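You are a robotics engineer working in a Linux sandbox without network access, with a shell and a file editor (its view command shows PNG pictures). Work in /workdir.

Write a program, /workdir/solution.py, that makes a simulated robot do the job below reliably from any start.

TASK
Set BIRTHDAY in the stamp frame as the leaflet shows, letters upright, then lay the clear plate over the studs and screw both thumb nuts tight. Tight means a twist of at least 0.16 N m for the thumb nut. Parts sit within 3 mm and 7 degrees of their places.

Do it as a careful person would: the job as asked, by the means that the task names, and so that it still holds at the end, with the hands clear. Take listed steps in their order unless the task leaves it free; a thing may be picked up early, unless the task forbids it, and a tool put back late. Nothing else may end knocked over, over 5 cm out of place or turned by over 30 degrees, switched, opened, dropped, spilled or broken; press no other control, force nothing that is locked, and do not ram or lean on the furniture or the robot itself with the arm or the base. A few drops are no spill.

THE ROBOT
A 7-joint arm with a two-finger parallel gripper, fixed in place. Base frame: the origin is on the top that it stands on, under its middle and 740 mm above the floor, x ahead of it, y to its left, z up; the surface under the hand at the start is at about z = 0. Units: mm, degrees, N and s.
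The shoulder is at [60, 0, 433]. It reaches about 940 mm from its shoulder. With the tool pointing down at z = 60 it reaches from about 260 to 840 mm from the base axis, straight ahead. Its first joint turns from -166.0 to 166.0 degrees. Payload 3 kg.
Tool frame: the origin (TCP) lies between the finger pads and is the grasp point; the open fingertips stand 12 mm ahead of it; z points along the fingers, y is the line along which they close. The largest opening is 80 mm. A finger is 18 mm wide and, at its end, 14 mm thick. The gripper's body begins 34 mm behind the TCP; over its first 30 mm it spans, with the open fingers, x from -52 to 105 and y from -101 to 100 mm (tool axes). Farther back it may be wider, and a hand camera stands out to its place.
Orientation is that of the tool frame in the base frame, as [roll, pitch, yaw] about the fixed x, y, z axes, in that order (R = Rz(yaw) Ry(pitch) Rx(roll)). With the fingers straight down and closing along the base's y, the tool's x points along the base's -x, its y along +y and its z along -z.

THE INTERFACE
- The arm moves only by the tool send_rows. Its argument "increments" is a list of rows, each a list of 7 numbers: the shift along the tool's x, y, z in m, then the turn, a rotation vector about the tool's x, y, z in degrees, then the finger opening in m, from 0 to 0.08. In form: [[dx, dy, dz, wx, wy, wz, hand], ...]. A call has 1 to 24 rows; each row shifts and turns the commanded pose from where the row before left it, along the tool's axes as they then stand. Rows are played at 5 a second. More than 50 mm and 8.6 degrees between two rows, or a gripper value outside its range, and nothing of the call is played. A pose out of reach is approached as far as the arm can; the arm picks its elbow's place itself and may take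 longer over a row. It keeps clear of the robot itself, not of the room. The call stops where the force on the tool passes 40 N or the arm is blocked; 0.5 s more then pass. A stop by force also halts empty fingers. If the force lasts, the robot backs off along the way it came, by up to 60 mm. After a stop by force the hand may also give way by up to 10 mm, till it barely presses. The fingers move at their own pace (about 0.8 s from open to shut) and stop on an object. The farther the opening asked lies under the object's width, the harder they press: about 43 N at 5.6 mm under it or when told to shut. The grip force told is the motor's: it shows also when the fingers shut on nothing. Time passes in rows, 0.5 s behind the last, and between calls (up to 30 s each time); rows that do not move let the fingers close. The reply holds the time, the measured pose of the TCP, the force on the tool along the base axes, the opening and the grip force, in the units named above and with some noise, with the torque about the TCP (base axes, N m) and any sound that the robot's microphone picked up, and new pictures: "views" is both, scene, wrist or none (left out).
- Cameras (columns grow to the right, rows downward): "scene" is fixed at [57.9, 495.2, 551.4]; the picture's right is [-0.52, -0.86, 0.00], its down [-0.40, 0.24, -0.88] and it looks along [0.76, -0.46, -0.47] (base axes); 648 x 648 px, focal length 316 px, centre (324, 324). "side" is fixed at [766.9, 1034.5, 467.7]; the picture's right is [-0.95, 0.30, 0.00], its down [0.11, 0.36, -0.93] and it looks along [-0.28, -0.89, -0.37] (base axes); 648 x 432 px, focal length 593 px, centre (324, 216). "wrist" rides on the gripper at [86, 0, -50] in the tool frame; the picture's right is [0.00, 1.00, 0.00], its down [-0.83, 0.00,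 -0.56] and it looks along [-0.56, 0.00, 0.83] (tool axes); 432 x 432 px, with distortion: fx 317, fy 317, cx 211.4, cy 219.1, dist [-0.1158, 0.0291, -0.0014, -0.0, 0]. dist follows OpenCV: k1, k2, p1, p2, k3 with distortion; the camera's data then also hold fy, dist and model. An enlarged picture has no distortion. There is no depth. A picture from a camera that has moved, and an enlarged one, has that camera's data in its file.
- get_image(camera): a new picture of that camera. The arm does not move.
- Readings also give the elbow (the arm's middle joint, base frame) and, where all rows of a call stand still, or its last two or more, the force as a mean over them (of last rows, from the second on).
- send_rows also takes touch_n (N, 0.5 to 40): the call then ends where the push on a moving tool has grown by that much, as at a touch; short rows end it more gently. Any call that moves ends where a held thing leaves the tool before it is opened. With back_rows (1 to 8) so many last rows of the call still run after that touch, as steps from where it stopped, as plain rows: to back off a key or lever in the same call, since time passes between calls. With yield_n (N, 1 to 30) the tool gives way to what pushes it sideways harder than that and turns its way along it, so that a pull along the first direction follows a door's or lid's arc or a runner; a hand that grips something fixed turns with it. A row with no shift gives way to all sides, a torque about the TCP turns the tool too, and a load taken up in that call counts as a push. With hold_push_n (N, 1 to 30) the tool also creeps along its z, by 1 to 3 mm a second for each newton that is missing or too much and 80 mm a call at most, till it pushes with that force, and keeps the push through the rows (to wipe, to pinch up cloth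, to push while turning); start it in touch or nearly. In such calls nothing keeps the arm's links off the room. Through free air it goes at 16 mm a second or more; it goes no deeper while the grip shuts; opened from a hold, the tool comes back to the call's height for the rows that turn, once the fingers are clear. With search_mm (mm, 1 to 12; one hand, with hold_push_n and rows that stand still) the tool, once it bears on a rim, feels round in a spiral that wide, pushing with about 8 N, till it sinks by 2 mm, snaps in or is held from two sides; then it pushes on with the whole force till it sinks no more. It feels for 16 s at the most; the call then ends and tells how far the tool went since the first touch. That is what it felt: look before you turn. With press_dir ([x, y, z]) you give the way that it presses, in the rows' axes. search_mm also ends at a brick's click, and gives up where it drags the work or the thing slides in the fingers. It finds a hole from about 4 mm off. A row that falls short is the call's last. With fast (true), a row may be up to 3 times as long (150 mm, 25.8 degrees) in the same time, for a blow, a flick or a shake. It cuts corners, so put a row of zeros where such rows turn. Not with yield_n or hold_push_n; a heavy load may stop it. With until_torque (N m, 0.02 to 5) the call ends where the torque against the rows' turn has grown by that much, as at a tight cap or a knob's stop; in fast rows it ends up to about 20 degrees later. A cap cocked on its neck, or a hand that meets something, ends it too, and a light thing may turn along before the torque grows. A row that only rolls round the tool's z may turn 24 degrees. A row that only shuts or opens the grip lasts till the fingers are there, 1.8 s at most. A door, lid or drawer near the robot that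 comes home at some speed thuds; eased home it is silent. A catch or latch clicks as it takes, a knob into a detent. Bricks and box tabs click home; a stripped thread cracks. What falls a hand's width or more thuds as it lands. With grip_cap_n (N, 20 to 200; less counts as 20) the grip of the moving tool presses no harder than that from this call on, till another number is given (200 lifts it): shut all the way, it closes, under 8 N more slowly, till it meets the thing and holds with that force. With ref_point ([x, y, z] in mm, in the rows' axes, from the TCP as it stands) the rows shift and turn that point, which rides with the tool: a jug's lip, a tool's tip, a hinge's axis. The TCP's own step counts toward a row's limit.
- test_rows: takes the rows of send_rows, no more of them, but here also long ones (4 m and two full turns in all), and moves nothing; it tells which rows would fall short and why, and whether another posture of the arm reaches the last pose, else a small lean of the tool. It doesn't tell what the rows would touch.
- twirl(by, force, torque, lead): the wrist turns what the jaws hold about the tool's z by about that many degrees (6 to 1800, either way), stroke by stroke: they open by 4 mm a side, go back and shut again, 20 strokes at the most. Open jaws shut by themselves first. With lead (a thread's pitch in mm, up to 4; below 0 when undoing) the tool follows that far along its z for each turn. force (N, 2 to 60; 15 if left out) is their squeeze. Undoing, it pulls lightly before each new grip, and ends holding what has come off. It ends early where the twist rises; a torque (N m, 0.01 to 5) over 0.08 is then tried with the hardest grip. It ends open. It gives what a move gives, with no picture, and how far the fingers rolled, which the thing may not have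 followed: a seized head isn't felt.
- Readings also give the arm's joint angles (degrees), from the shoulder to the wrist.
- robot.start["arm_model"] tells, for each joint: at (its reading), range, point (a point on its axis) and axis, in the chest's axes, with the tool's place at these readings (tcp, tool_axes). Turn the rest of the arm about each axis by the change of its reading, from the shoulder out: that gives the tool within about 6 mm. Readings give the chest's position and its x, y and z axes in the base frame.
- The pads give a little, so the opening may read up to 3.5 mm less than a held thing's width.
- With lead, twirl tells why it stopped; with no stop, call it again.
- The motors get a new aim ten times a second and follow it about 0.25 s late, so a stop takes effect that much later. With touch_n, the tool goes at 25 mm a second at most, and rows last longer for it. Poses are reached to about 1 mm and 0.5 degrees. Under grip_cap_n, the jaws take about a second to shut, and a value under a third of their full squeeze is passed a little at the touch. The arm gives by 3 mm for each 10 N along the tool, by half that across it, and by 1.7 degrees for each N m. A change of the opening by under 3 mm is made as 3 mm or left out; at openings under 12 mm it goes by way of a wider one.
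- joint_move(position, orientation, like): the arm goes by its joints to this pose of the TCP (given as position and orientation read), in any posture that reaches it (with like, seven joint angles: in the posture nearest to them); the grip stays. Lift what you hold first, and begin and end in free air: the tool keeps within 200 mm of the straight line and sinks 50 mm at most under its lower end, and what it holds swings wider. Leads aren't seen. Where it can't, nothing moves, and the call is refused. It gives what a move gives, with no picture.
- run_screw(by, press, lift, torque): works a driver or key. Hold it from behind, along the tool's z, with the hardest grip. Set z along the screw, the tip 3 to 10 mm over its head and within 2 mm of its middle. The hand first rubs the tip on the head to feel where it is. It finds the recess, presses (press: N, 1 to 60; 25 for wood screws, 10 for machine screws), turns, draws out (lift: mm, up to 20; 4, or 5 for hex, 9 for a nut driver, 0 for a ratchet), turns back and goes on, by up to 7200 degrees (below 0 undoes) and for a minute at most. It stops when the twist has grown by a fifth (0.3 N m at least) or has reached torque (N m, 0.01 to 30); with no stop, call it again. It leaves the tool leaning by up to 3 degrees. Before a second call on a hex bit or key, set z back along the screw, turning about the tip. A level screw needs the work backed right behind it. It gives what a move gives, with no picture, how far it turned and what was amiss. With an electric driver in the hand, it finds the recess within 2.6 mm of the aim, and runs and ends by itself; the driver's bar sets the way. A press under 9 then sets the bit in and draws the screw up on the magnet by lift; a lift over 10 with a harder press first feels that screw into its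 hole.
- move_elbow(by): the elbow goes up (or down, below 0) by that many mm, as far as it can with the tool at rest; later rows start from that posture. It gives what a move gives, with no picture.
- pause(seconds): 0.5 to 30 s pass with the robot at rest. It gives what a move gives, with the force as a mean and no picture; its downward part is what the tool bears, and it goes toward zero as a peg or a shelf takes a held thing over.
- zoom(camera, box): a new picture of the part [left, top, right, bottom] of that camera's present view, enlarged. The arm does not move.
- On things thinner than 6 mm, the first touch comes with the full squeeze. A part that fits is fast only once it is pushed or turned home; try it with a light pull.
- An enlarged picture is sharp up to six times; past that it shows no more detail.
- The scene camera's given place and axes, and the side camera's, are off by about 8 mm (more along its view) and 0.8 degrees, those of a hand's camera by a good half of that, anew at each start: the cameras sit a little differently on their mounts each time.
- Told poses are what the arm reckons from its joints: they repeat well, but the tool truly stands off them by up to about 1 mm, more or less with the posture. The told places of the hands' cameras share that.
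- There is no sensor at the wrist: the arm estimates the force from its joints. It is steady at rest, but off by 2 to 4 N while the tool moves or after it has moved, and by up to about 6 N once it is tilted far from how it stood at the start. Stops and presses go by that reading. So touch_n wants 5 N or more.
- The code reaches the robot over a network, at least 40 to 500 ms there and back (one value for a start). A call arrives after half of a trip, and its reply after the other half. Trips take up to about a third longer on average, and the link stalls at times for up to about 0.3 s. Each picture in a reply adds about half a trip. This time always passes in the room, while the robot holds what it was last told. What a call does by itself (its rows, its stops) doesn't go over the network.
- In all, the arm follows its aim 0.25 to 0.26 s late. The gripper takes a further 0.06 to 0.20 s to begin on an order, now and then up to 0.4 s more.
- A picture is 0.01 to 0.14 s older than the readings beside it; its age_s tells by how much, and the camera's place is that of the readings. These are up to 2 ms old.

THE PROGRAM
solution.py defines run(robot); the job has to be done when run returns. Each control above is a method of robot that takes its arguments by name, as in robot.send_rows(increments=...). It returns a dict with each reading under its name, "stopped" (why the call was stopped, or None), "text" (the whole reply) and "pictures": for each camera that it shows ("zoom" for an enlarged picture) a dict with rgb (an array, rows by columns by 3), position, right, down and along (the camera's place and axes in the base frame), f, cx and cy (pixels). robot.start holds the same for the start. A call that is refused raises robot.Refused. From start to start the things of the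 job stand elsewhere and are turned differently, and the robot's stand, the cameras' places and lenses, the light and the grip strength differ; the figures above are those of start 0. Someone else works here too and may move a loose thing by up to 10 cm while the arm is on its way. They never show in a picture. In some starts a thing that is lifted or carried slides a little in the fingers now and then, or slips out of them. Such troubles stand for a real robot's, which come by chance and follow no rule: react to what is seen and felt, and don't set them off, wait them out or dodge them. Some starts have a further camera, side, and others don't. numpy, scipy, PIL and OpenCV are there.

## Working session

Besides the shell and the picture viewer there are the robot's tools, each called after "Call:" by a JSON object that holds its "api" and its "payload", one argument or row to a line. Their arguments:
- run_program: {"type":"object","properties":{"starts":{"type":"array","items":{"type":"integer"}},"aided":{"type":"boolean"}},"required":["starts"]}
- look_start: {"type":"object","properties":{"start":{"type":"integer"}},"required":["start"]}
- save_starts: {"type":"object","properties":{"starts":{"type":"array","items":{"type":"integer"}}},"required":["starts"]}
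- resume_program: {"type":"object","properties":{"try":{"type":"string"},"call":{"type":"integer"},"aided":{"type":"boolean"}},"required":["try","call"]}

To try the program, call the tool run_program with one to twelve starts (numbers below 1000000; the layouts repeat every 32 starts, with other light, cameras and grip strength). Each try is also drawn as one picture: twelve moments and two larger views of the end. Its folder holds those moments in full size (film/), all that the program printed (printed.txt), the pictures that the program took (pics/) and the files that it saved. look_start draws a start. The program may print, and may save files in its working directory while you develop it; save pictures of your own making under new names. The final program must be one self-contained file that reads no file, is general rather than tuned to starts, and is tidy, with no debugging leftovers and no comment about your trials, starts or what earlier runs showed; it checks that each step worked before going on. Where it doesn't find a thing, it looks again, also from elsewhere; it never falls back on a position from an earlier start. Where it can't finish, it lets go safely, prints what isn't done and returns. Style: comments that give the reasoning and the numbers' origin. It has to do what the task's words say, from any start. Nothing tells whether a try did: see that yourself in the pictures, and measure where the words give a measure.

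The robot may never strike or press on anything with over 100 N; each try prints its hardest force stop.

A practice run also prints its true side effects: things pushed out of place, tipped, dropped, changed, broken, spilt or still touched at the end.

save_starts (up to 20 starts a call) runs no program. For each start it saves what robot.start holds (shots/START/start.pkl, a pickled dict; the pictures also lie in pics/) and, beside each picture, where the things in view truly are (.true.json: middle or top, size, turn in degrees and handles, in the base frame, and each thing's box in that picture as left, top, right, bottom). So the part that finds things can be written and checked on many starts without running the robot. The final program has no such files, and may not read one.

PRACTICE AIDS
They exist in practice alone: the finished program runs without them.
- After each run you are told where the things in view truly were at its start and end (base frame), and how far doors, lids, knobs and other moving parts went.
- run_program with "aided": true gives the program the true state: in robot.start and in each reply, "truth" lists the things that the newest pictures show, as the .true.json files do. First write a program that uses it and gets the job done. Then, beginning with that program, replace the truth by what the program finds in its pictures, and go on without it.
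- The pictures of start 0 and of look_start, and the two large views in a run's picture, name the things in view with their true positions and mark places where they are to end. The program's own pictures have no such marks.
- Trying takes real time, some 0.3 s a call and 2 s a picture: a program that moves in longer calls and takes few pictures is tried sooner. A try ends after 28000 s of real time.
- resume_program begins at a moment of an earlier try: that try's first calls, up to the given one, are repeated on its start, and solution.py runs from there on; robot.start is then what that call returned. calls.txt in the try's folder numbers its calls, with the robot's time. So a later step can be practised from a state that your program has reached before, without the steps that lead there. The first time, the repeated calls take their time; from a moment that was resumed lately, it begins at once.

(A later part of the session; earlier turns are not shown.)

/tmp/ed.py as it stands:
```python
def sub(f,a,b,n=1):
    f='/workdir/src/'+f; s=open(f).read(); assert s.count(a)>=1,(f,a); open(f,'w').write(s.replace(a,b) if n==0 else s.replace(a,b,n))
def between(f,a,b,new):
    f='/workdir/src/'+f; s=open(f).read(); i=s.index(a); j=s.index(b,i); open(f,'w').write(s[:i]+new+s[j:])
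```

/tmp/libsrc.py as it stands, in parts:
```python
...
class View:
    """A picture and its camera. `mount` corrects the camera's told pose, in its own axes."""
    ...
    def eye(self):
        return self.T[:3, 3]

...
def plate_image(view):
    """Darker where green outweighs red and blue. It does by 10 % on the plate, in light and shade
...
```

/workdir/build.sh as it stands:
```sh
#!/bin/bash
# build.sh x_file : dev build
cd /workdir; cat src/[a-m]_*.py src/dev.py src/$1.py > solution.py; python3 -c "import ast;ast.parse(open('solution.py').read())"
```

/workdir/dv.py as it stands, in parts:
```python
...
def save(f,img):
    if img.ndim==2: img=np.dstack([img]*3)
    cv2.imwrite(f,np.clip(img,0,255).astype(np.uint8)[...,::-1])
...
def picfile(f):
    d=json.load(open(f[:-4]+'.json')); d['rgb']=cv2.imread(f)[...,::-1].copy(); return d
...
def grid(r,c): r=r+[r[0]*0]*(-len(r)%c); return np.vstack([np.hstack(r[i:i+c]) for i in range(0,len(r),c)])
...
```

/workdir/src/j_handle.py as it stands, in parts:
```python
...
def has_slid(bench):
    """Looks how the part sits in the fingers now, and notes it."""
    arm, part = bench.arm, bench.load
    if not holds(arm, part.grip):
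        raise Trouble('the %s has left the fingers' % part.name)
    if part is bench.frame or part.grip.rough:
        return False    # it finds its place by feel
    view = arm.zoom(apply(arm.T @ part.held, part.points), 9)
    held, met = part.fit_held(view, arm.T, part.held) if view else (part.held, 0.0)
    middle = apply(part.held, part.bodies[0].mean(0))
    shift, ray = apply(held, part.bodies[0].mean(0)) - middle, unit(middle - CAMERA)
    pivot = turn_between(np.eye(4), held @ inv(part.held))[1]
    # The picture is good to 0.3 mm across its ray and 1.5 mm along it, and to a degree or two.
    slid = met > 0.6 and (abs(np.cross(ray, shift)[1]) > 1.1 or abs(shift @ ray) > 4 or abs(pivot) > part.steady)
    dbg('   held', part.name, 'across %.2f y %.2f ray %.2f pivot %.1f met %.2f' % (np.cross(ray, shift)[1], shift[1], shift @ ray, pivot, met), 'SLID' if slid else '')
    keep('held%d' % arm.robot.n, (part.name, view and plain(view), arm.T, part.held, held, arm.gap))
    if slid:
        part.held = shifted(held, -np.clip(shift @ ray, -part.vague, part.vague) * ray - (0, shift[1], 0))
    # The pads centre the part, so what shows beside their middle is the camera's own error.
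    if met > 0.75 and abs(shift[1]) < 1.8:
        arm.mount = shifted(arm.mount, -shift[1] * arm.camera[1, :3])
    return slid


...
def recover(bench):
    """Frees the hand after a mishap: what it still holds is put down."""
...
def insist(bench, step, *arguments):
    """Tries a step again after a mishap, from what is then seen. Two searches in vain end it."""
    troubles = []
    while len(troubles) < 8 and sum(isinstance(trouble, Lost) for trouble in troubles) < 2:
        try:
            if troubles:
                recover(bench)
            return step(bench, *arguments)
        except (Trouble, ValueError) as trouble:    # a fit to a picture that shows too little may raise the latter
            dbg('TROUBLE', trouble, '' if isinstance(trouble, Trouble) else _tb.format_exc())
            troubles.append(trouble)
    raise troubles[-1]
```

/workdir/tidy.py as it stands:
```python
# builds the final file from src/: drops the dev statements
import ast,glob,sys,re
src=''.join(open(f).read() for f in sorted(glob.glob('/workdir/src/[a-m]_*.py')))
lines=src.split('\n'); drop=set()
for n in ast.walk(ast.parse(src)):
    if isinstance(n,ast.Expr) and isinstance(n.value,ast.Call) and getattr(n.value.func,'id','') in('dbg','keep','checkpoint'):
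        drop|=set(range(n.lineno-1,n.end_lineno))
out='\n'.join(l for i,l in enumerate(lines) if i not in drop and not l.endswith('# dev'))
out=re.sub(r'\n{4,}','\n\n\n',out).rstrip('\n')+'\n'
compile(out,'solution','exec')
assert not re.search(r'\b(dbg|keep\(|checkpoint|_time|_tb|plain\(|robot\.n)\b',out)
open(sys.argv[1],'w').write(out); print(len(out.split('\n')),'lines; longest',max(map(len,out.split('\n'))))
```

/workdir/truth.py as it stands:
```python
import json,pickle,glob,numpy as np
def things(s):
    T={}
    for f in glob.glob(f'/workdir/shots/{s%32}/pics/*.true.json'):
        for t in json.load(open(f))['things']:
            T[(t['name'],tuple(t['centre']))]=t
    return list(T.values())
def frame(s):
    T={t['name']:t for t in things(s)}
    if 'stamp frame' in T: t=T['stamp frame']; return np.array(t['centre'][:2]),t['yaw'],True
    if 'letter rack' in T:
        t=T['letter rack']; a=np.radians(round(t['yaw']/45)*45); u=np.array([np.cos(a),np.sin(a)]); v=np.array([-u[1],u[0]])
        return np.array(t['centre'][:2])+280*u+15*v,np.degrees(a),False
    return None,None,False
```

View /workdir/runs/060_start98/film.png

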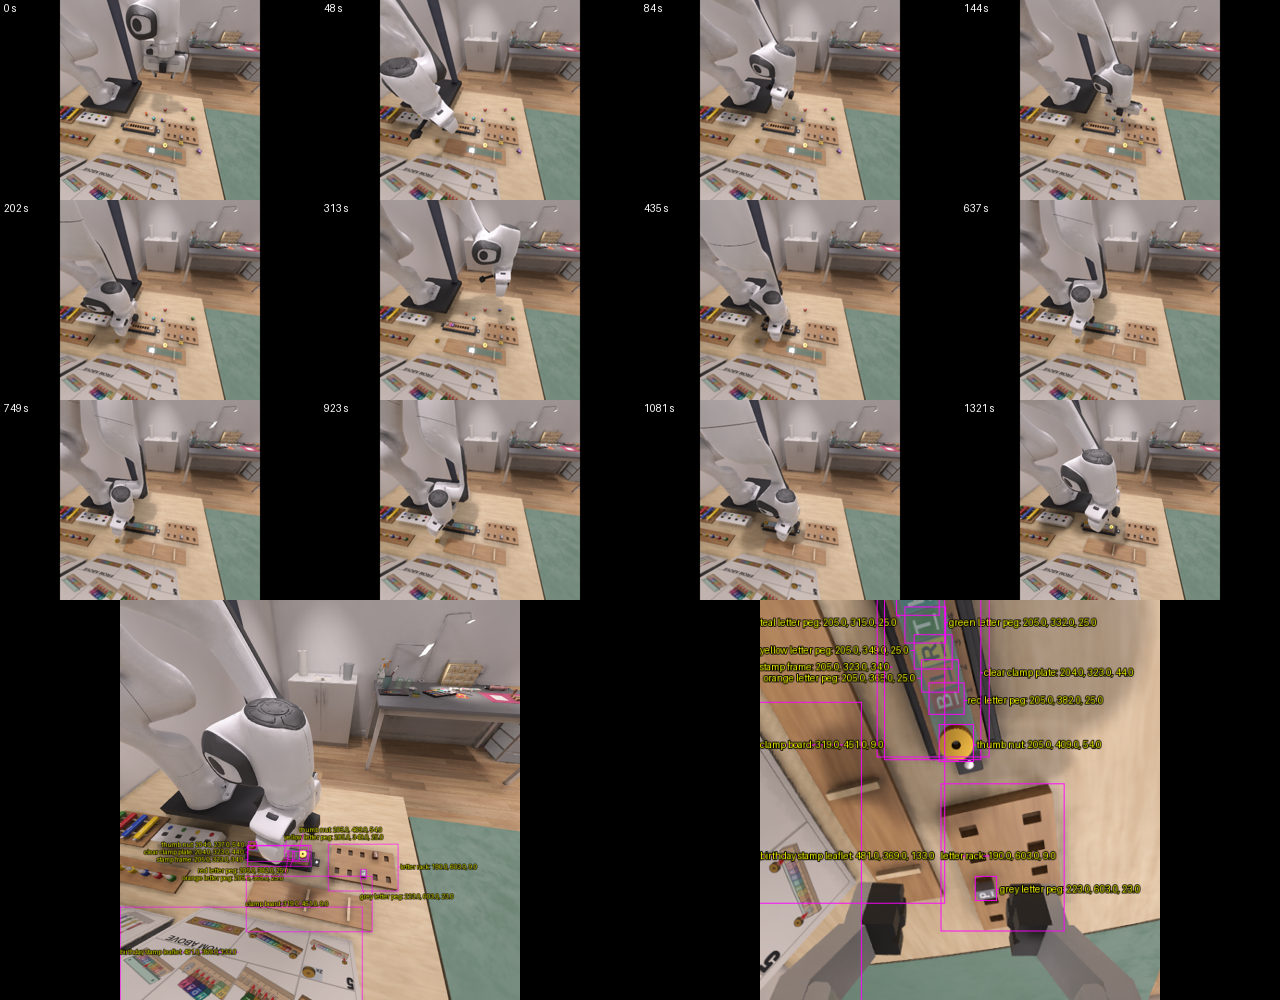

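```bash
cd /workdir && sed -n '100,104p' runs/060_start98/calls.txt | cut -c1-260; cat runs/060_start98/printed.txt | head; cat > /tmp/sheet.py <<'E'
import sys, cv2, numpy as np, glob, os, json
from dv import *
t=[]
for d in sorted(glob.glob(f'runs/{sys.argv[1]}_start*'),key=lambda d:int(d.split('start')[1])):
    Z=sorted(glob.glob(d+'/pics/*_zoom.png'),key=lambda f:int(os.path.basename(f).split('_')[0]))
    # the latest wide zoom that shows much plate
    best=None
    for f in Z[::-1][:25]:
        v=View(picfile(f)); 
        if 350<v.f<900 and v.eye[2]>170 and (plate_image(v)<100).mean()>0.02: best=f; break
    im=cv2.resize(cv2.imread(best or Z[-1])[...,::-1],(330,330),interpolation=cv2.INTER_AREA).copy(); cv2.putText(im,d.split('_')[1],(4,16),0,.55,(255,0,0),2); t.append(im)
save('pics/a.png',grid(t,4))
E
export PYTHONPATH=/workdir:/tmp:$PYTHONPATH; python /tmp/sheet.py 060; for d in runs/060_start*; do echo -n "$d: "; grep -ciE "left the|leaves|slid|slip|lost" $d/calls.txt; done | tr '\n' ' '
```

```text
100 136.4 s zoom
101 140.3 s send_rows
102 143.7 s send_rows
103 144.8 s pause
104 144.9 s zoom
The first nut is tight: the pads slipped on it at about 0.27 N m.
The second nut is tight: the pads slipped on it at about 0.26 N m.
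BIRTHDAY is set, the plate is on and both nuts are tight.
runs/060_start88: 0 runs/060_start89: 0 runs/060_start90: 0 runs/060_start91: 0 runs/060_start92: 0 runs/060_start93: 0 runs/060_start94: 0 runs/060_start95: 0 runs/060_start96: 0 runs/060_start97: 0 runs/060_start98: 0 runs/060_start99: 0 
```

View /workdir/pics/a.png

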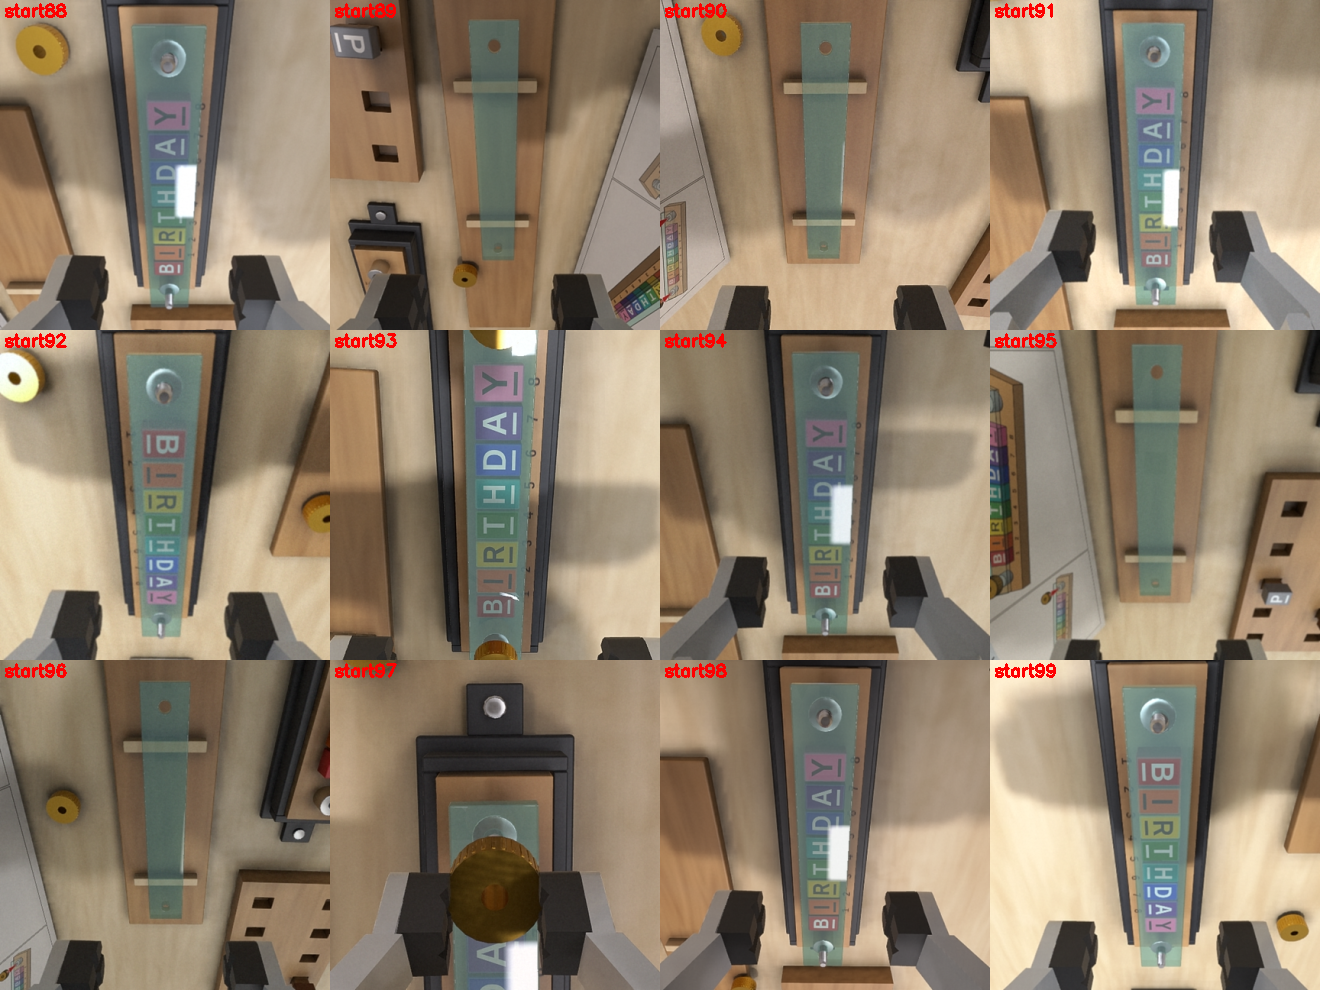

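```bash
cd /workdir && export PYTHONPATH=/workdir:/tmp:$PYTHONPATH && python - <<'E'
from ed import *
sub('j_handle.py',"""            if troubles:
                recover(bench)
""","""            if troubles:
                print('Trying again, since %s.' % troubles[-1])
                recover(bench)
""")
sub('j_handle.py',"""    if slid:
        part.held""","""    if slid:
        print('The %s has slid in the fingers.' % part.name)
        part.held""")
E
python tidy.py solution.py && diff final_060.py solution.py; cp solution.py final_061.py; cp -r src src_bak_061; python -m py_compile solution.py && echo ok
```

```text
2847 lines; longest 132
2280a2281
>         print('The %s has slid in the fingers.' % part.name)
2427a2429
>                 print('Trying again, since %s.' % troubles[-1])
ok
```

Call:
{"api": "run_program", "payload": {
  "starts": [100,101,102,103,104,105,106,107,108,109,110,111]
}}

```text
start 100: the program ran to its end; ended at 1067 s after 622 calls; force stops 0; side effects: none; picture: runs/061_start100/film.png
truly, at the start (base frame, mm): teal letter peg middle [459.0, 142.0, 17.0], turned 123.0 degrees; red letter peg middle [321.0, 422.0, 17.0], turned 58.0 degrees; pink letter peg middle [408.0, 244.0, 17.0], turned -176.0 degrees; green letter peg middle [306.0, 101.0, 17.0], turned -9.0 degrees; purple letter peg middle [425.0, 207.0, 17.0], turned -54.0 degrees; yellow letter peg middle [490.0, 369.0, 17.0], turned -159.0 degrees; orange letter peg middle [344.0, 142.0, 17.0], turned 156.0 degrees; blue letter peg middle [133.0, 264.0, 17.0], turned -43.0 degrees; clear clamp plate middle [257.0, 478.0, 21.0], turned 44.0 degrees; thumb nut middle [415.0, 625.0, 16.0], turned 147.0 degrees; thumb nut middle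 [382.0, 652.0, 16.0], turned -150.0 degrees; brown letter peg middle [283.0, 222.0, 23.0], turned 45.0 degrees; letter rack middle [288.0, 274.0, 9.0], turned 45.0 degrees
truly, at the end (base frame, mm): teal letter peg middle [482.0, 489.0, 25.0], turned 44.0 degrees; red letter peg middle [433.0, 441.0, 25.0], turned 44.0 degrees; pink letter peg middle [518.0, 525.0, 25.0], turned 45.0 degrees; green letter peg middle [470.0, 477.0, 25.0], turned 44.0 degrees; purple letter peg middle [506.0, 513.0, 25.0], turned 44.0 degrees; yellow letter peg middle [457.0, 465.0, 25.0], turned 45.0 degrees; orange letter peg middle [445.0, 453.0, 25.0], turned 45.0 degrees; blue letter peg middle [494.0, 501.0, 25.0], turned 44.0 degrees; clear clamp plate middle [476.0, 483.0, 44.0], turned 45.0 degrees; thumb nut middle [415.0, 422.0, 54.0], turned -176.0 degrees; thumb nut middle [537.0, 544.0, 54.0], turned 118.0 degrees; stamp frame middle [476.0, 483.0, 34.0], turned 45.0 degrees; green brush head middle [599.0, 791.0, 34.0], turned -135.0 degrees; brush stand middle [716.0, 723.0, 20.0], turned 45.0 degrees; clamp board middle [296.0, 517.0, 9.0], turned 44.0 degrees; red brush head middle [633.0, 824.0, 34.0], turned -135.0 degrees
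The first nut is tight: the pads slipped on it at about 0.29 N m.
The second nut is tight: the pads slipped on it at about 0.30 N m.
BIRTHDAY is set, the plate is on and both nuts are tight.

start 101: the program ran to its end; ended at 1341 s after 774 calls; force stops 0; side effects: none; picture: runs/061_start101/film.png
truly, at the start (base frame, mm): teal letter peg middle [454.0, 376.0, 17.0], turned 161.0 degrees; red letter peg middle [711.0, 326.0, 17.0], turned -43.0 degrees; pink letter peg middle [516.0, 363.0, 17.0], turned -105.0 degrees; green letter peg middle [397.0, 244.0, 17.0], turned 163.0 degrees; purple letter peg middle [449.0, 509.0, 17.0], turned -7.0 degrees; yellow letter peg middle [539.0, 419.0, 17.0], turned 160.0 degrees; orange letter peg middle [435.0, 216.0, 17.0], turned -9.0 degrees; blue letter peg middle [284.0, 146.0, 17.0], turned 13.0 degrees; clear clamp plate middle [632.0, 149.0, 21.0], turned -133.0 degrees; thumb nut middle [377.0, -78.0, 7.0], turned -26.0 degrees; thumb nut middle [398.0, -10.0, 7.0], turned -33.0 degrees
truly, at the end (base frame, mm): teal letter peg middle [367.0, 77.0, 25.0], turned -136.0 degrees; red letter peg middle [415.0, 124.0, 25.0], turned -135.0 degrees; pink letter peg middle [331.0, 41.0, 25.0], turned -135.0 degrees; green letter peg middle [379.0, 89.0, 25.0], turned -135.0 degrees; purple letter peg middle [343.0, 53.0, 25.0], turned -135.0 degrees; yellow letter peg middle [391.0, 100.0, 25.0], turned -135.0 degrees; orange letter peg middle [403.0, 112.0, 25.0], turned -135.0 degrees; blue letter peg middle [355.0, 65.0, 25.0], turned -135.0 degrees; clear clamp plate middle [374.0, 82.0, 44.0], turned -135.0 degrees; thumb nut middle [434.0, 143.0, 54.0], turned -28.0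 degrees; thumb nut middle [312.0, 22.0, 54.0], turned -15.0 degrees; stamp frame middle [373.0, 83.0, 34.0], turned -135.0 degrees; clamp board middle [594.0, 109.0, 9.0], turned -133.0 degrees; grey letter peg middle [584.0, 268.0, 23.0], turned -135.0 degrees; letter rack middle [560.0, 292.0, 9.0], turned -135.0 degrees; brown letter peg middle [565.0, 343.0, 23.0], turned -135.0 degrees
The first nut is tight: the pads slipped on it at about 0.27 N m.
The second nut is tight: the pads slipped on it at about 0.27 N m.
BIRTHDAY is set, the plate is on and both nuts are tight.

start 102: the program ran to its end; ended at 1194 s after 718 calls; force stops 0; side effects: none; picture: runs/061_start102/film.png
truly, at the start (base frame, mm): teal letter peg middle [164.0, 436.0, 17.0], turned -144.0 degrees; red letter peg middle [538.0, 389.0, 17.0], turned 52.0 degrees; pink letter peg middle [398.0, 311.0, 17.0], turned -148.0 degrees; green letter peg middle [205.0, 376.0, 17.0], turned 6.0 degrees; purple letter peg middle [556.0, 487.0, 17.0], turned -87.0 degrees; yellow letter peg middle [234.0, 315.0, 17.0], turned 86.0 degrees; orange letter peg middle [519.0, 436.0, 17.0], turned -60.0 degrees; blue letter peg middle [463.0, 316.0, 17.0], turned -14.0 degrees; clear clamp plate middle [327.0, 582.0, 21.0], turned 45.0 degrees; thumb nut middle [460.0, 632.0, 7.0], turned -167.0 degrees; thumb nut middle [286.0, 612.0, 7.0], turned 110.0 degrees; grey letter peg middle [335.0, 439.0, 23.0], turned 45.0 degrees
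truly, at the end (base frame, mm): teal letter peg middle [552.0, 631.0, 25.0], turned 45.0 degrees; red letter peg middle [504.0, 582.0, 25.0], turned 45.0 degrees; pink letter peg middle [588.0, 667.0, 25.0], turned 45.0 degrees; green letter peg middle [540.0, 619.0, 25.0], turned 45.0 degrees; purple letter peg middle [576.0, 654.0, 25.0], turned 45.0 degrees; yellow letter peg middle [528.0, 607.0, 25.0], turned 45.0 degrees; orange letter peg middle [516.0, 594.0, 25.0], turned 45.0 degrees; blue letter peg middle [564.0, 643.0, 25.0], turned 45.0 degrees; clear clamp plate middle [546.0, 625.0, 44.0], turned 45.0 degrees; thumb nut middle [485.0, 563.0, 54.0], turned 87.0 degrees; thumb nut middle [606.0, 685.0, 54.0], turned -13.0 degrees; stamp frame middle [546.0, 624.0, 34.0], turned 45.0 degrees; clamp board middle [366.0, 621.0, 9.0], turned 45.0 degrees; grey letter peg middle [335.0, 439.0, 23.0], turned 45.0 degrees; letter rack middle [359.0, 415.0, 9.0], turned 45.0 degrees; birthday stamp leaflet middle [230.0, 745.0, 133.0], turned 44.0 degrees
The first nut is tight: the pads slipped on it at about 0.24 N m.
The second nut is tight: the pads slipped on it at about 0.25 N m.
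BIRTHDAY is set, the plate is on and both nuts are tight.

start 103: the program ran to its end; ended at 1540 s after 870 calls; force stops 0; side effects: none; picture: runs/061_start103/film.png
truly, at the start (base frame, mm): teal letter peg middle [646.0, 443.0, 17.0], turned -68.0 degrees; red letter peg middle [573.0, 432.0, 17.0], turned -71.0 degrees; pink letter peg middle [822.0, 153.0, 17.0], turned 156.0 degrees; green letter peg middle [787.0, 315.0, 17.0], turned -86.0 degrees; purple letter peg middle [409.0, 222.0, 17.0], turned 75.0 degrees; yellow letter peg middle [489.0, 255.0, 10.0], turned 97.0 degrees; orange letter peg middle [756.0, 288.0, 17.0], turned -155.0 degrees; blue letter peg middle [524.0, 411.0, 17.0], turned -9.0 degrees; clear clamp plate middle [669.0, 119.0, 21.0], turned -136.0 degrees; thumb nut middle [548.0, 105.0, 7.0], turned -119.0 degrees; thumb nut middle [438.0, -81.0, 7.0], turned -25.0 degrees; brown letter peg middle [636.0, 343.0, 23.0], turned -135.0 degrees; letter rack middle [631.0, 292.0, 9.0], turned -135.0 degrees; grey letter peg middle [654.0, 268.0, 23.0], turned -135.0 degrees; stamp frame middle [444.0, 83.0, 34.0], turned -135.0 degrees; clamp board middle [629.0, 81.0, 9.0], turned -136.0 degrees
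truly, at the end (base frame, mm): teal letter peg middle [438.0, 77.0, 25.0], turned -136.0 degrees; red letter peg middle [486.0, 125.0, 25.0], turned -136.0 degrees; pink letter peg middle [401.0, 41.0, 25.0], turned -135.0 degrees; green letter peg middle [450.0, 89.0, 25.0], turned -136.0 degrees; purple letter peg middle [414.0, 53.0, 25.0], turned -135.0 degrees; yellow letter peg middle [462.0, 102.0, 25.0], turned -136.0 degrees; orange letter peg middle [474.0, 113.0, 25.0], turned -135.0 degrees; blue letter peg middle [426.0, 65.0, 25.0], turned -135.0 degrees; clear clamp plate middle [444.0, 83.0, 44.0], turned -136.0 degrees; thumb nut middle [383.0, 23.0, 54.0], turned 94.0 degrees; thumb nut middle [505.0, 144.0, 54.0], turned -27.0 degrees; stamp frame middle [444.0, 83.0, 34.0], turned -135.0 degrees; clamp board middle [629.0, 81.0, 9.0], turned -136.0 degrees; grey letter peg middle [654.0, 268.0, 23.0], turned -135.0 degrees; letter rack middle [631.0, 292.0, 9.0], turned -135.0 degrees; brown letter peg middle [636.0, 343.0, 23.0], turned -135.0 degrees
The first nut is tight: the pads slipped on it at about 0.30 N m.
The second nut is tight: the pads slipped on it at about 0.29 N m.
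BIRTHDAY is set, the plate is on and both nuts are tight.

start 104: the program ran to its end; ended at 982 s after 594 calls; force stops 0; side effects: none; picture: runs/061_start104/film.png
truly, at the start (base frame, mm): teal letter peg middle [561.0, 156.0, 17.0], turned 135.0 degrees; red letter peg middle [467.0, 156.0, 17.0], turned 74.0 degrees; pink letter peg middle [499.0, 184.0, 17.0], turned 40.0 degrees; green letter peg middle [432.0, 187.0, 17.0], turned -94.0 degrees; purple letter peg middle [581.0, 387.0, 17.0], turned -32.0 degrees; yellow letter peg middle [506.0, 286.0, 17.0], turned -150.0 degrees; orange letter peg middle [345.0, 540.0, 17.0], turned -142.0 degrees; blue letter peg middle [411.0, 100.0, 17.0], turned 43.0 degrees; clear clamp plate middle [316.0, 416.0, 21.0], turned 45.0 degrees; thumb nut middle [238.0, 433.0, 7.0], turned 146.0 degrees; thumb nut middle [494.0, 654.0, 7.0], turned 67.0 degrees; brown letter peg middle [354.0, 222.0, 23.0], turned 45.0 degrees; letter rack middle [359.0, 274.0, 9.0], turned 45.0 degrees; grey letter peg middle [335.0, 297.0, 23.0], turned 45.0 degrees; stamp frame middle [546.0, 483.0, 34.0], turned 45.0 degrees
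truly, at the end (base frame, mm): teal letter peg middle [552.0, 489.0, 25.0], turned 45.0 degrees; red letter peg middle [503.0, 441.0, 25.0], turned 45.0 degrees; pink letter peg middle [588.0, 525.0, 25.0], turned 45.0 degrees; green letter peg middle [540.0, 477.0, 25.0], turned 45.0 degrees; purple letter peg middle [576.0, 513.0, 25.0], turned 45.0 degrees; yellow letter peg middle [527.0, 465.0, 25.0], turned 45.0 degrees; orange letter peg middle [515.0, 453.0, 25.0], turned 45.0 degrees; blue letter peg middle [564.0, 501.0, 25.0], turned 45.0 degrees; clear clamp plate middle [545.0, 483.0, 44.0], turned 45.0 degrees; thumb nut middle [607.0, 544.0, 54.0], turned 26.0 degrees; thumb nut middle [485.0, 422.0, 54.0], turned 125.0 degrees; stamp frame middle [546.0, 483.0, 34.0], turned 45.0 degrees; green brush head middle [670.0, 791.0, 34.0], turned -135.0 degrees; brush stand middle [787.0, 723.0, 20.0], turned 45.0 degrees; clamp board middle [354.0, 455.0, 9.0], turned 45.0 degrees; birthday stamp leaflet middle [254.0, 634.0, 133.0], turned 45.0 degrees
The first nut is tight: the pads slipped on it at about 0.29 N m.
The second nut is tight: the pads slipped on it at about 0.29 N m.
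BIRTHDAY is set, the plate is on and both nuts are tight.

start 105: the program ran to its end; ended at 1195 s after 811 calls; force stops 0; side effects: none; picture: runs/061_start105/film.png
truly, at the start (base frame, mm): teal letter peg middle [135.0, 438.0, 17.0], turned -59.0 degrees; red letter peg middle [58.0, 619.0, 17.0], turned 126.0 degrees; pink letter peg middle [364.0, 728.0, 17.0], turned 103.0 degrees; green letter peg middle [257.0, 425.0, 17.0], turned 127.0 degrees; purple letter peg middle [222.0, 779.0, 17.0], turned -67.0 degrees; yellow letter peg middle [-18.0, 734.0, 17.0], turned 31.0 degrees; orange letter peg middle [264.0, 566.0, 17.0], turned 145.0 degrees; blue letter peg middle [31.0, 734.0, 17.0], turned 162.0 degrees; clear clamp plate middle [330.0, 558.0, 21.0], turned -90.0 degrees; thumb nut middle [51.0, 493.0, 7.0], turned 146.0 degrees; thumb nut middle [278.0, 255.0, 7.0], turned -74.0 degrees; stamp frame middle [205.0, 373.0, 34.0], turned -90.0 degrees; birthday stamp leaflet middle [527.0, 485.0, 133.0], turned -90.0 degrees; clamp board middle [330.0, 503.0, 9.0], turned -90.0 degrees; grey letter peg middle [223.0, 653.0, 23.0], turned -90.0 degrees
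truly, at the end (base frame, mm): teal letter peg middle [204.0, 364.0, 25.0], turned -90.0 degrees; red letter peg middle [205.0, 432.0, 25.0], turned -90.0 degrees; pink letter peg middle [204.0, 313.0, 25.0], turned -90.0 degrees; green letter peg middle [205.0, 381.0, 25.0], turned -90.0 degrees; purple letter peg middle [204.0, 330.0, 25.0], turned -90.0 degrees; yellow letter peg middle [205.0, 398.0, 25.0], turned -90.0 degrees; orange letter peg middle [205.0, 415.0, 25.0], turned -90.0 degrees; blue letter peg middle [204.0, 347.0, 25.0], turned -90.0 degrees; clear clamp plate middle [205.0, 373.0, 44.0], turned -91.0 degrees; thumb nut middle [205.0, 459.0, 54.0], turned 169.0 degrees; thumb nut middle [204.0, 287.0, 54.0], turned -29.0 degrees; stamp frame middle [205.0, 373.0, 34.0], turned -90.0 degrees; clamp board middle [330.0, 503.0, 9.0], turned -90.0 degrees; grey letter peg middle [223.0, 653.0, 23.0], turned -90.0 degrees; letter rack middle [190.0, 653.0, 9.0], turned -90.0 degrees; brown letter peg middle [157.0, 693.0, 23.0], turned -90.0 degrees
The first nut is tight: the pads slipped on it at about 0.29 N m.
The second nut is tight: the pads slipped on it at about 0.29 N m.
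BIRTHDAY is set, the plate is on and both nuts are tight.

start 106: the program ran to its end; ended at 1421 s after 806 calls; force stops 0; side effects: none; picture: runs/061_start106/film.png
truly, at the start (base frame, mm): teal letter peg middle [590.0, 449.0, 17.0], turned 151.0 degrees; red letter peg middle [414.0, 167.0, 17.0], turned -141.0 degrees; pink letter peg middle [464.0, 240.0, 17.0], turned -158.0 degrees; green letter peg middle [566.0, 274.0, 17.0], turned -101.0 degrees; purple letter peg middle [273.0, 207.0, 17.0], turned -22.0 degrees; yellow letter peg middle [312.0, 404.0, 17.0], turned -66.0 degrees; orange letter peg middle [432.0, 295.0, 17.0], turned 125.0 degrees; blue letter peg middle [200.0, 396.0, 17.0], turned -86.0 degrees; clear clamp plate middle [327.0, 511.0, 21.0], turned 45.0 degrees; thumb nut middle [526.0, 617.0, 7.0], turned -115.0 degrees; thumb nut middle [626.0, 487.0, 7.0], turned 85.0 degrees; grey letter peg middle [335.0, 368.0, 23.0], turned 45.0 degrees; brown letter peg middle [354.0, 293.0, 23.0], turned 45.0 degrees; letter rack middle [359.0, 345.0, 9.0], turned 45.0 degrees; clamp board middle [366.0, 550.0, 9.0], turned 45.0 degrees
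truly, at the end (base frame, mm): teal letter peg middle [553.0, 559.0, 25.0], turned 45.0 degrees; red letter peg middle [504.0, 511.0, 25.0], turned 45.0 degrees; pink letter peg middle [588.0, 595.0, 25.0], turned 44.0 degrees; green letter peg middle [540.0, 547.0, 25.0], turned 45.0 degrees; purple letter peg middle [576.0, 583.0, 25.0], turned 45.0 degrees; yellow letter peg middle [528.0, 535.0, 25.0], turned 45.0 degrees; orange letter peg middle [516.0, 523.0, 25.0], turned 45.0 degrees; blue letter peg middle [564.0, 571.0, 25.0], turned 46.0 degrees; clear clamp plate middle [547.0, 553.0, 44.0], turned 45.0 degrees; thumb nut middle [607.0, 614.0, 54.0], turned -64.0 degrees; thumb nut middle [485.0, 492.0, 54.0], turned 104.0 degrees; stamp frame middle [546.0, 553.0, 34.0], turned 45.0 degrees; green brush head middle [670.0, 861.0, 34.0], turned -135.0 degrees; brush stand middle [787.0, 794.0, 20.0], turned 45.0 degrees; clamp board middle [366.0, 550.0, 9.0], turned 45.0 degrees; birthday stamp leaflet middle [307.0, 736.0, 133.0], turned 38.0 degrees
The first nut is tight: the pads slipped on it at about 0.30 N m.
Trying again, since the second nut does not go in.
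The second nut has slid in the fingers.
The second nut is tight: the pads slipped on it at about 0.29 N m.
BIRTHDAY is set, the plate is on and both nuts are tight.

start 107: the program ran to its end; ended at 1123 s after 696 calls; force stops 0; side effects: none; picture: runs/061_start107/film.png
truly, at the start (base frame, mm): teal letter peg middle [250.0, 108.0, 17.0], turned 122.0 degrees; red letter peg middle [252.0, 16.0, 17.0], turned -116.0 degrees; pink letter peg middle [443.0, -14.0, 17.0], turned 0.0 degrees; green letter peg middle [660.0, -55.0, 17.0], turned -110.0 degrees; purple letter peg middle [346.0, -4.0, 17.0], turned 40.0 degrees; yellow letter peg middle [584.0, -71.0, 17.0], turned 63.0 degrees; orange letter peg middle [281.0, 180.0, 17.0], turned 73.0 degrees; blue letter peg middle [529.0, 19.0, 17.0], turned -28.0 degrees; clear clamp plate middle [493.0, 230.0, 21.0], turned 0.0 degrees; thumb nut middle [381.0, 280.0, 10.0], turned 64.0 degrees; thumb nut middle [716.0, 167.0, 7.0], turned -129.0 degrees; grey letter peg middle [398.0, 123.0, 23.0], turned 0.0 degrees; brown letter peg middle [358.0, 57.0, 23.0], turned 0.0 degrees; letter rack middle [398.0, 90.0, 9.0], turned 0.0 degrees; clamp board middle [548.0, 230.0, 9.0], turned 0.0 degrees; stamp frame middle [678.0, 105.0, 34.0], turned 0.0 degrees
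truly, at the end (base frame, mm): teal letter peg middle [686.0, 104.0, 25.0], turned 0.0 degrees; red letter peg middle [618.0, 104.0, 25.0], turned 0.0 degrees; pink letter peg middle [737.0, 104.0, 25.0], turned 0.0 degrees; green letter peg middle [669.0, 104.0, 25.0], turned 0.0 degrees; purple letter peg middle [720.0, 104.0, 25.0], turned 0.0 degrees; yellow letter peg middle [652.0, 104.0, 25.0], turned 0.0 degrees; orange letter peg middle [635.0, 104.0, 25.0], turned 0.0 degrees; blue letter peg middle [703.0, 104.0, 25.0], turned 0.0 degrees; clear clamp plate middle [678.0, 103.0, 44.0], turned 0.0 degrees; thumb nut middle [764.0, 104.0, 54.0], turned 83.0 degrees; thumb nut middle [592.0, 104.0, 54.0], turned 137.0 degrees; stamp frame middle [678.0, 104.0, 34.0], turned 0.0 degrees; green brush head middle [983.0, 235.0, 34.0], turned 180.0 degrees; brush stand middle [1018.0, 105.0, 20.0], turned 0.0 degrees; clamp board middle [548.0, 230.0, 9.0], turned 0.0 degrees; red brush head middle [1030.0, 235.0, 34.0], turned 180.0 degrees
The peg B has slid in the fingers.
Trying again, since the arm was stopped: stopped in row 7: the held thing left the tool; the commanded pose is now the measured one.
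The peg H has slid in the fingers.
The first nut is tight: the pads slipped on it at about 0.23 N m.
The second nut has slid in the fingers.
The second nut is tight: the pads slipped on it at about 0.24 N m.
BIRTHDAY is set, the plate is on and both nuts are tight.

start 108: the program ran to its end; ended at 1491 s after 828 calls; force stops 0; side effects: none; picture: runs/061_start108/film.png
truly, at the start (base frame, mm): teal letter peg middle [382.0, -387.0, 17.0], turned -108.0 degrees; red letter peg middle [427.0, -354.0, 17.0], turned -161.0 degrees; pink letter peg middle [257.0, -241.0, 17.0], turned -109.0 degrees; green letter peg middle [60.0, -664.0, 17.0], turned 113.0 degrees; purple letter peg middle [216.0, -306.0, 17.0], turned -145.0 degrees; yellow letter peg middle [262.0, -341.0, 17.0], turned 129.0 degrees; orange letter peg middle [107.0, -190.0, 17.0], turned 24.0 degrees; blue letter peg middle [71.0, -435.0, 17.0], turned 80.0 degrees; clear clamp plate middle [61.0, -540.0, 21.0], turned 135.0 degrees; thumb nut middle [-44.0, -399.0, 16.0], turned -4.0 degrees; thumb nut middle [19.0, -407.0, 7.0], turned -146.0 degrees; brown letter peg middle [273.0, -495.0, 23.0], turned 135.0 degrees; letter rack middle [221.0, -490.0, 9.0], turned 135.0 degrees; grey letter peg middle [198.0, -513.0, 23.0], turned 135.0 degrees; stamp frame middle [12.0, -302.0, 34.0], turned 135.0 degrees; clamp board middle [22.0, -501.0, 9.0], turned 135.0 degrees
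truly, at the end (base frame, mm): teal letter peg middle [7.0, -296.0, 25.0], turned 135.0 degrees; red letter peg middle [55.0, -344.0, 25.0], turned 135.0 degrees; pink letter peg middle [-29.0, -260.0, 25.0], turned 135.0 degrees; green letter peg middle [19.0, -308.0, 25.0], turned 135.0 degrees; purple letter peg middle [-17.0, -272.0, 25.0], turned 135.0 degrees; yellow letter peg middle [31.0, -320.0, 25.0], turned 135.0 degrees; orange letter peg middle [43.0, -332.0, 25.0], turned 135.0 degrees; blue letter peg middle [-5.0, -284.0, 25.0], turned 135.0 degrees; clear clamp plate middle [13.0, -303.0, 44.0], turned 135.0 degrees; thumb nut middle [74.0, -363.0, 54.0], turned -115.0 degrees; thumb nut middle [-48.0, -241.0, 54.0], turned -104.0 degrees; stamp frame middle [13.0, -302.0, 34.0], turned 135.0 degrees; clamp board middle [22.0, -501.0, 9.0], turned 135.0 degrees; grey letter peg middle [198.0, -513.0, 23.0], turned 135.0 degrees; letter rack middle [221.0, -490.0, 9.0], turned 135.0 degrees; brown letter peg middle [273.0, -495.0, 23.0], turned 135.0 degrees
Trying again, since the arm was stopped: a pose was out of reach.
The first nut is tight: the pads slipped on it at about 0.27 N m.
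The second nut is tight: the pads slipped on it at about 0.31 N m.
BIRTHDAY is set, the plate is on and both nuts are tight.

start 109: the program ran to its end; ended at 1942 s after 1023 calls; force stops 0; side effects: none; picture: runs/061_start109/film.png
truly, at the start (base frame, mm): teal letter peg middle [221.0, 411.0, 17.0], turned -124.0 degrees; red letter peg middle [487.0, 214.0, 17.0], turned -23.0 degrees; pink letter peg middle [541.0, 571.0, 17.0], turned -75.0 degrees; green letter peg middle [251.0, 326.0, 17.0], turned 1.0 degrees; purple letter peg middle [520.0, 96.0, 17.0], turned -151.0 degrees; yellow letter peg middle [607.0, 278.0, 17.0], turned 154.0 degrees; orange letter peg middle [477.0, 494.0, 17.0], turned -55.0 degrees; blue letter peg middle [661.0, 296.0, 17.0], turned 7.0 degrees; clear clamp plate middle [413.0, 546.0, 21.0], turned 44.0 degrees; thumb nut middle [516.0, 533.0, 7.0], turned 111.0 degrees; thumb nut middle [642.0, 397.0, 7.0], turned 68.0 degrees; grey letter peg middle [406.0, 368.0, 23.0], turned 45.0 degrees; brown letter peg middle [425.0, 293.0, 23.0], turned 45.0 degrees; letter rack middle [430.0, 345.0, 9.0], turned 45.0 degrees
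truly, at the end (base frame, mm): teal letter peg middle [623.0, 560.0, 25.0], turned 46.0 degrees; red letter peg middle [575.0, 511.0, 25.0], turned 45.0 degrees; pink letter peg middle [659.0, 596.0, 25.0], turned 45.0 degrees; green letter peg middle [611.0, 548.0, 25.0], turned 45.0 degrees; purple letter peg middle [647.0, 584.0, 25.0], turned 45.0 degrees; yellow letter peg middle [599.0, 536.0, 25.0], turned 45.0 degrees; orange letter peg middle [587.0, 524.0, 25.0], turned 45.0 degrees; blue letter peg middle [635.0, 572.0, 25.0], turned 45.0 degrees; clear clamp plate middle [617.0, 553.0, 44.0], turned -135.0 degrees; thumb nut middle [556.0, 493.0, 54.0], turned -12.0 degrees; thumb nut middle [678.0, 614.0, 54.0], turned -98.0 degrees; stamp frame middle [617.0, 554.0, 34.0], turned 45.0 degrees; clamp board middle [453.0, 584.0, 9.0], turned 44.0 degrees; birthday stamp leaflet middle [373.0, 741.0, 133.0], turned 49.0 degrees; grey letter peg middle [406.0, 368.0, 23.0], turned 45.0 degrees; letter rack middle [430.0, 345.0, 9.0], turned 45.0 degrees
Trying again, since the arm was stopped: stopped in row 6: the held thing left the tool; the commanded pose is now the measured one.
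The peg R has slid in the fingers.
Trying again, since the arm was stopped: stopped in row 22: the held thing left the tool; the commanded pose is now the measured one.
The peg A has slid in the fingers.
The peg Y has slid in the fingers.
The plate has slid in the fingers.
The first nut is tight: the pads slipped on it at about 0.22 N m.
Trying again, since the fingers closed to 49.6 mm on the frame.
The second nut is tight: the pads slipped on it at about 0.22 N m.
Trying again, since the fingers closed to 49.6 mm on the frame.
BIRTHDAY is set, the plate is on and both nuts are tight.

start 110: the program ran to its end; ended at 1172 s after 656 calls; force stops 0; side effects: none; picture: runs/061_start110/film.png
truly, at the start (base frame, mm): teal letter peg middle [425.0, 380.0, 17.0], turned 80.0 degrees; red letter peg middle [145.0, 342.0, 17.0], turned -140.0 degrees; pink letter peg middle [238.0, 286.0, 17.0], turned -43.0 degrees; green letter peg middle [482.0, 174.0, 17.0], turned 95.0 degrees; purple letter peg middle [369.0, 106.0, 17.0], turned -134.0 degrees; yellow letter peg middle [280.0, 306.0, 17.0], turned 50.0 degrees; orange letter peg middle [629.0, 270.0, 17.0], turned -106.0 degrees; blue letter peg middle [393.0, 411.0, 17.0], turned 142.0 degrees; clear clamp plate middle [327.0, 440.0, 21.0], turned 45.0 degrees; thumb nut middle [439.0, 636.0, 7.0], turned -157.0 degrees; thumb nut middle [622.0, 397.0, 7.0], turned 55.0 degrees; brown letter peg middle [354.0, 222.0, 23.0], turned 45.0 degrees; letter rack middle [359.0, 274.0, 9.0], turned 45.0 degrees; grey letter peg middle [335.0, 297.0, 23.0], turned 45.0 degrees
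truly, at the end (base frame, mm): teal letter peg middle [552.0, 489.0, 25.0], turned 46.0 degrees; red letter peg middle [504.0, 441.0, 25.0], turned 45.0 degrees; pink letter peg middle [588.0, 524.0, 25.0], turned 44.0 degrees; green letter peg middle [540.0, 477.0, 25.0], turned 45.0 degrees; purple letter peg middle [576.0, 512.0, 25.0], turned 44.0 degrees; yellow letter peg middle [528.0, 465.0, 25.0], turned 45.0 degrees; orange letter peg middle [516.0, 453.0, 25.0], turned 45.0 degrees; blue letter peg middle [564.0, 501.0, 25.0], turned 45.0 degrees; clear clamp plate middle [546.0, 483.0, 44.0], turned 45.0 degrees; thumb nut middle [607.0, 543.0, 54.0], turned 86.0 degrees; thumb nut middle [485.0, 422.0, 54.0], turned 63.0 degrees; stamp frame middle [546.0, 482.0, 34.0], turned 45.0 degrees; green brush head middle [670.0, 791.0, 34.0], turned -135.0 degrees; brush stand middle [787.0, 723.0, 20.0], turned 45.0 degrees; clamp board middle [366.0, 479.0, 9.0], turned 45.0 degrees; red brush head middle [703.0, 824.0, 34.0], turned -135.0 degrees
The peg A has slid in the fingers.
Trying again, since the peg A has slid too far in the fingers.
The first nut is tight: the pads slipped on it at about 0.26 N m.
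The second nut is tight: the pads slipped on it at about 0.27 N m.
BIRTHDAY is set, the plate is on and both nuts are tight.

start 111: the program ran to its end; ended at 1118 s after 704 calls; force stops 0; side effects: none; picture: runs/061_start111/film.png
truly, at the start (base frame, mm): teal letter peg middle [381.0, 399.0, 17.0], turned 118.0 degrees; red letter peg middle [164.0, 469.0, 17.0], turned 137.0 degrees; pink letter peg middle [282.0, 269.0, 17.0], turned -178.0 degrees; green letter peg middle [480.0, 377.0, 17.0], turned -143.0 degrees; purple letter peg middle [10.0, 445.0, 17.0], turned 158.0 degrees; yellow letter peg middle [477.0, 545.0, 17.0], turned -174.0 degrees; orange letter peg middle [397.0, 485.0, 17.0], turned -13.0 degrees; blue letter peg middle [328.0, 304.0, 17.0], turned 121.0 degrees; clear clamp plate middle [134.0, 570.0, 21.0], turned 39.0 degrees; thumb nut middle [395.0, 328.0, 7.0], turned 72.0 degrees; thumb nut middle [373.0, 750.0, 7.0], turned -44.0 degrees; brown letter peg middle [212.0, 364.0, 23.0], turned 45.0 degrees; grey letter peg middle [194.0, 439.0, 23.0], turned 45.0 degrees; letter rack middle [217.0, 415.0, 9.0], turned 45.0 degrees; clamp board middle [177.0, 605.0, 9.0], turned 39.0 degrees; stamp frame middle [405.0, 624.0, 34.0], turned 45.0 degrees
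truly, at the end (base frame, mm): teal letter peg middle [410.0, 630.0, 25.0], turned 45.0 degrees; red letter peg middle [362.0, 582.0, 25.0], turned 45.0 degrees; pink letter peg middle [446.0, 666.0, 25.0], turned 45.0 degrees; green letter peg middle [398.0, 618.0, 25.0], turned 45.0 degrees; purple letter peg middle [434.0, 654.0, 25.0], turned 45.0 degrees; yellow letter peg middle [386.0, 606.0, 25.0], turned 45.0 degrees; orange letter peg middle [374.0, 594.0, 25.0], turned 45.0 degrees; blue letter peg middle [422.0, 642.0, 25.0], turned 45.0 degrees; clear clamp plate middle [404.0, 624.0, 44.0], turned 45.0 degrees; thumb nut middle [343.0, 563.0, 54.0], turned 108.0 degrees; thumb nut middle [465.0, 685.0, 54.0], turned -12.0 degrees; stamp frame middle [404.0, 624.0, 34.0], turned 45.0 degrees; green brush head middle [529.0, 932.0, 34.0], turned -135.0 degrees; brush stand middle [645.0, 865.0, 20.0], turned 45.0 degrees; red brush head middle [562.0, 965.0, 34.0], turned -135.0 degrees; clamp board middle [177.0, 605.0, 9.0], turned 39.0 degrees
The peg H has slid in the fingers.
The first nut is tight: the pads slipped on it at about 0.24 N m.
The second nut is tight: the pads slipped on it at about 0.24 N m.
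BIRTHDAY is set, the plate is on and both nuts are tight.
```

```bash
cd /workdir; ./build.sh x_all
```

```text
(no output)
```

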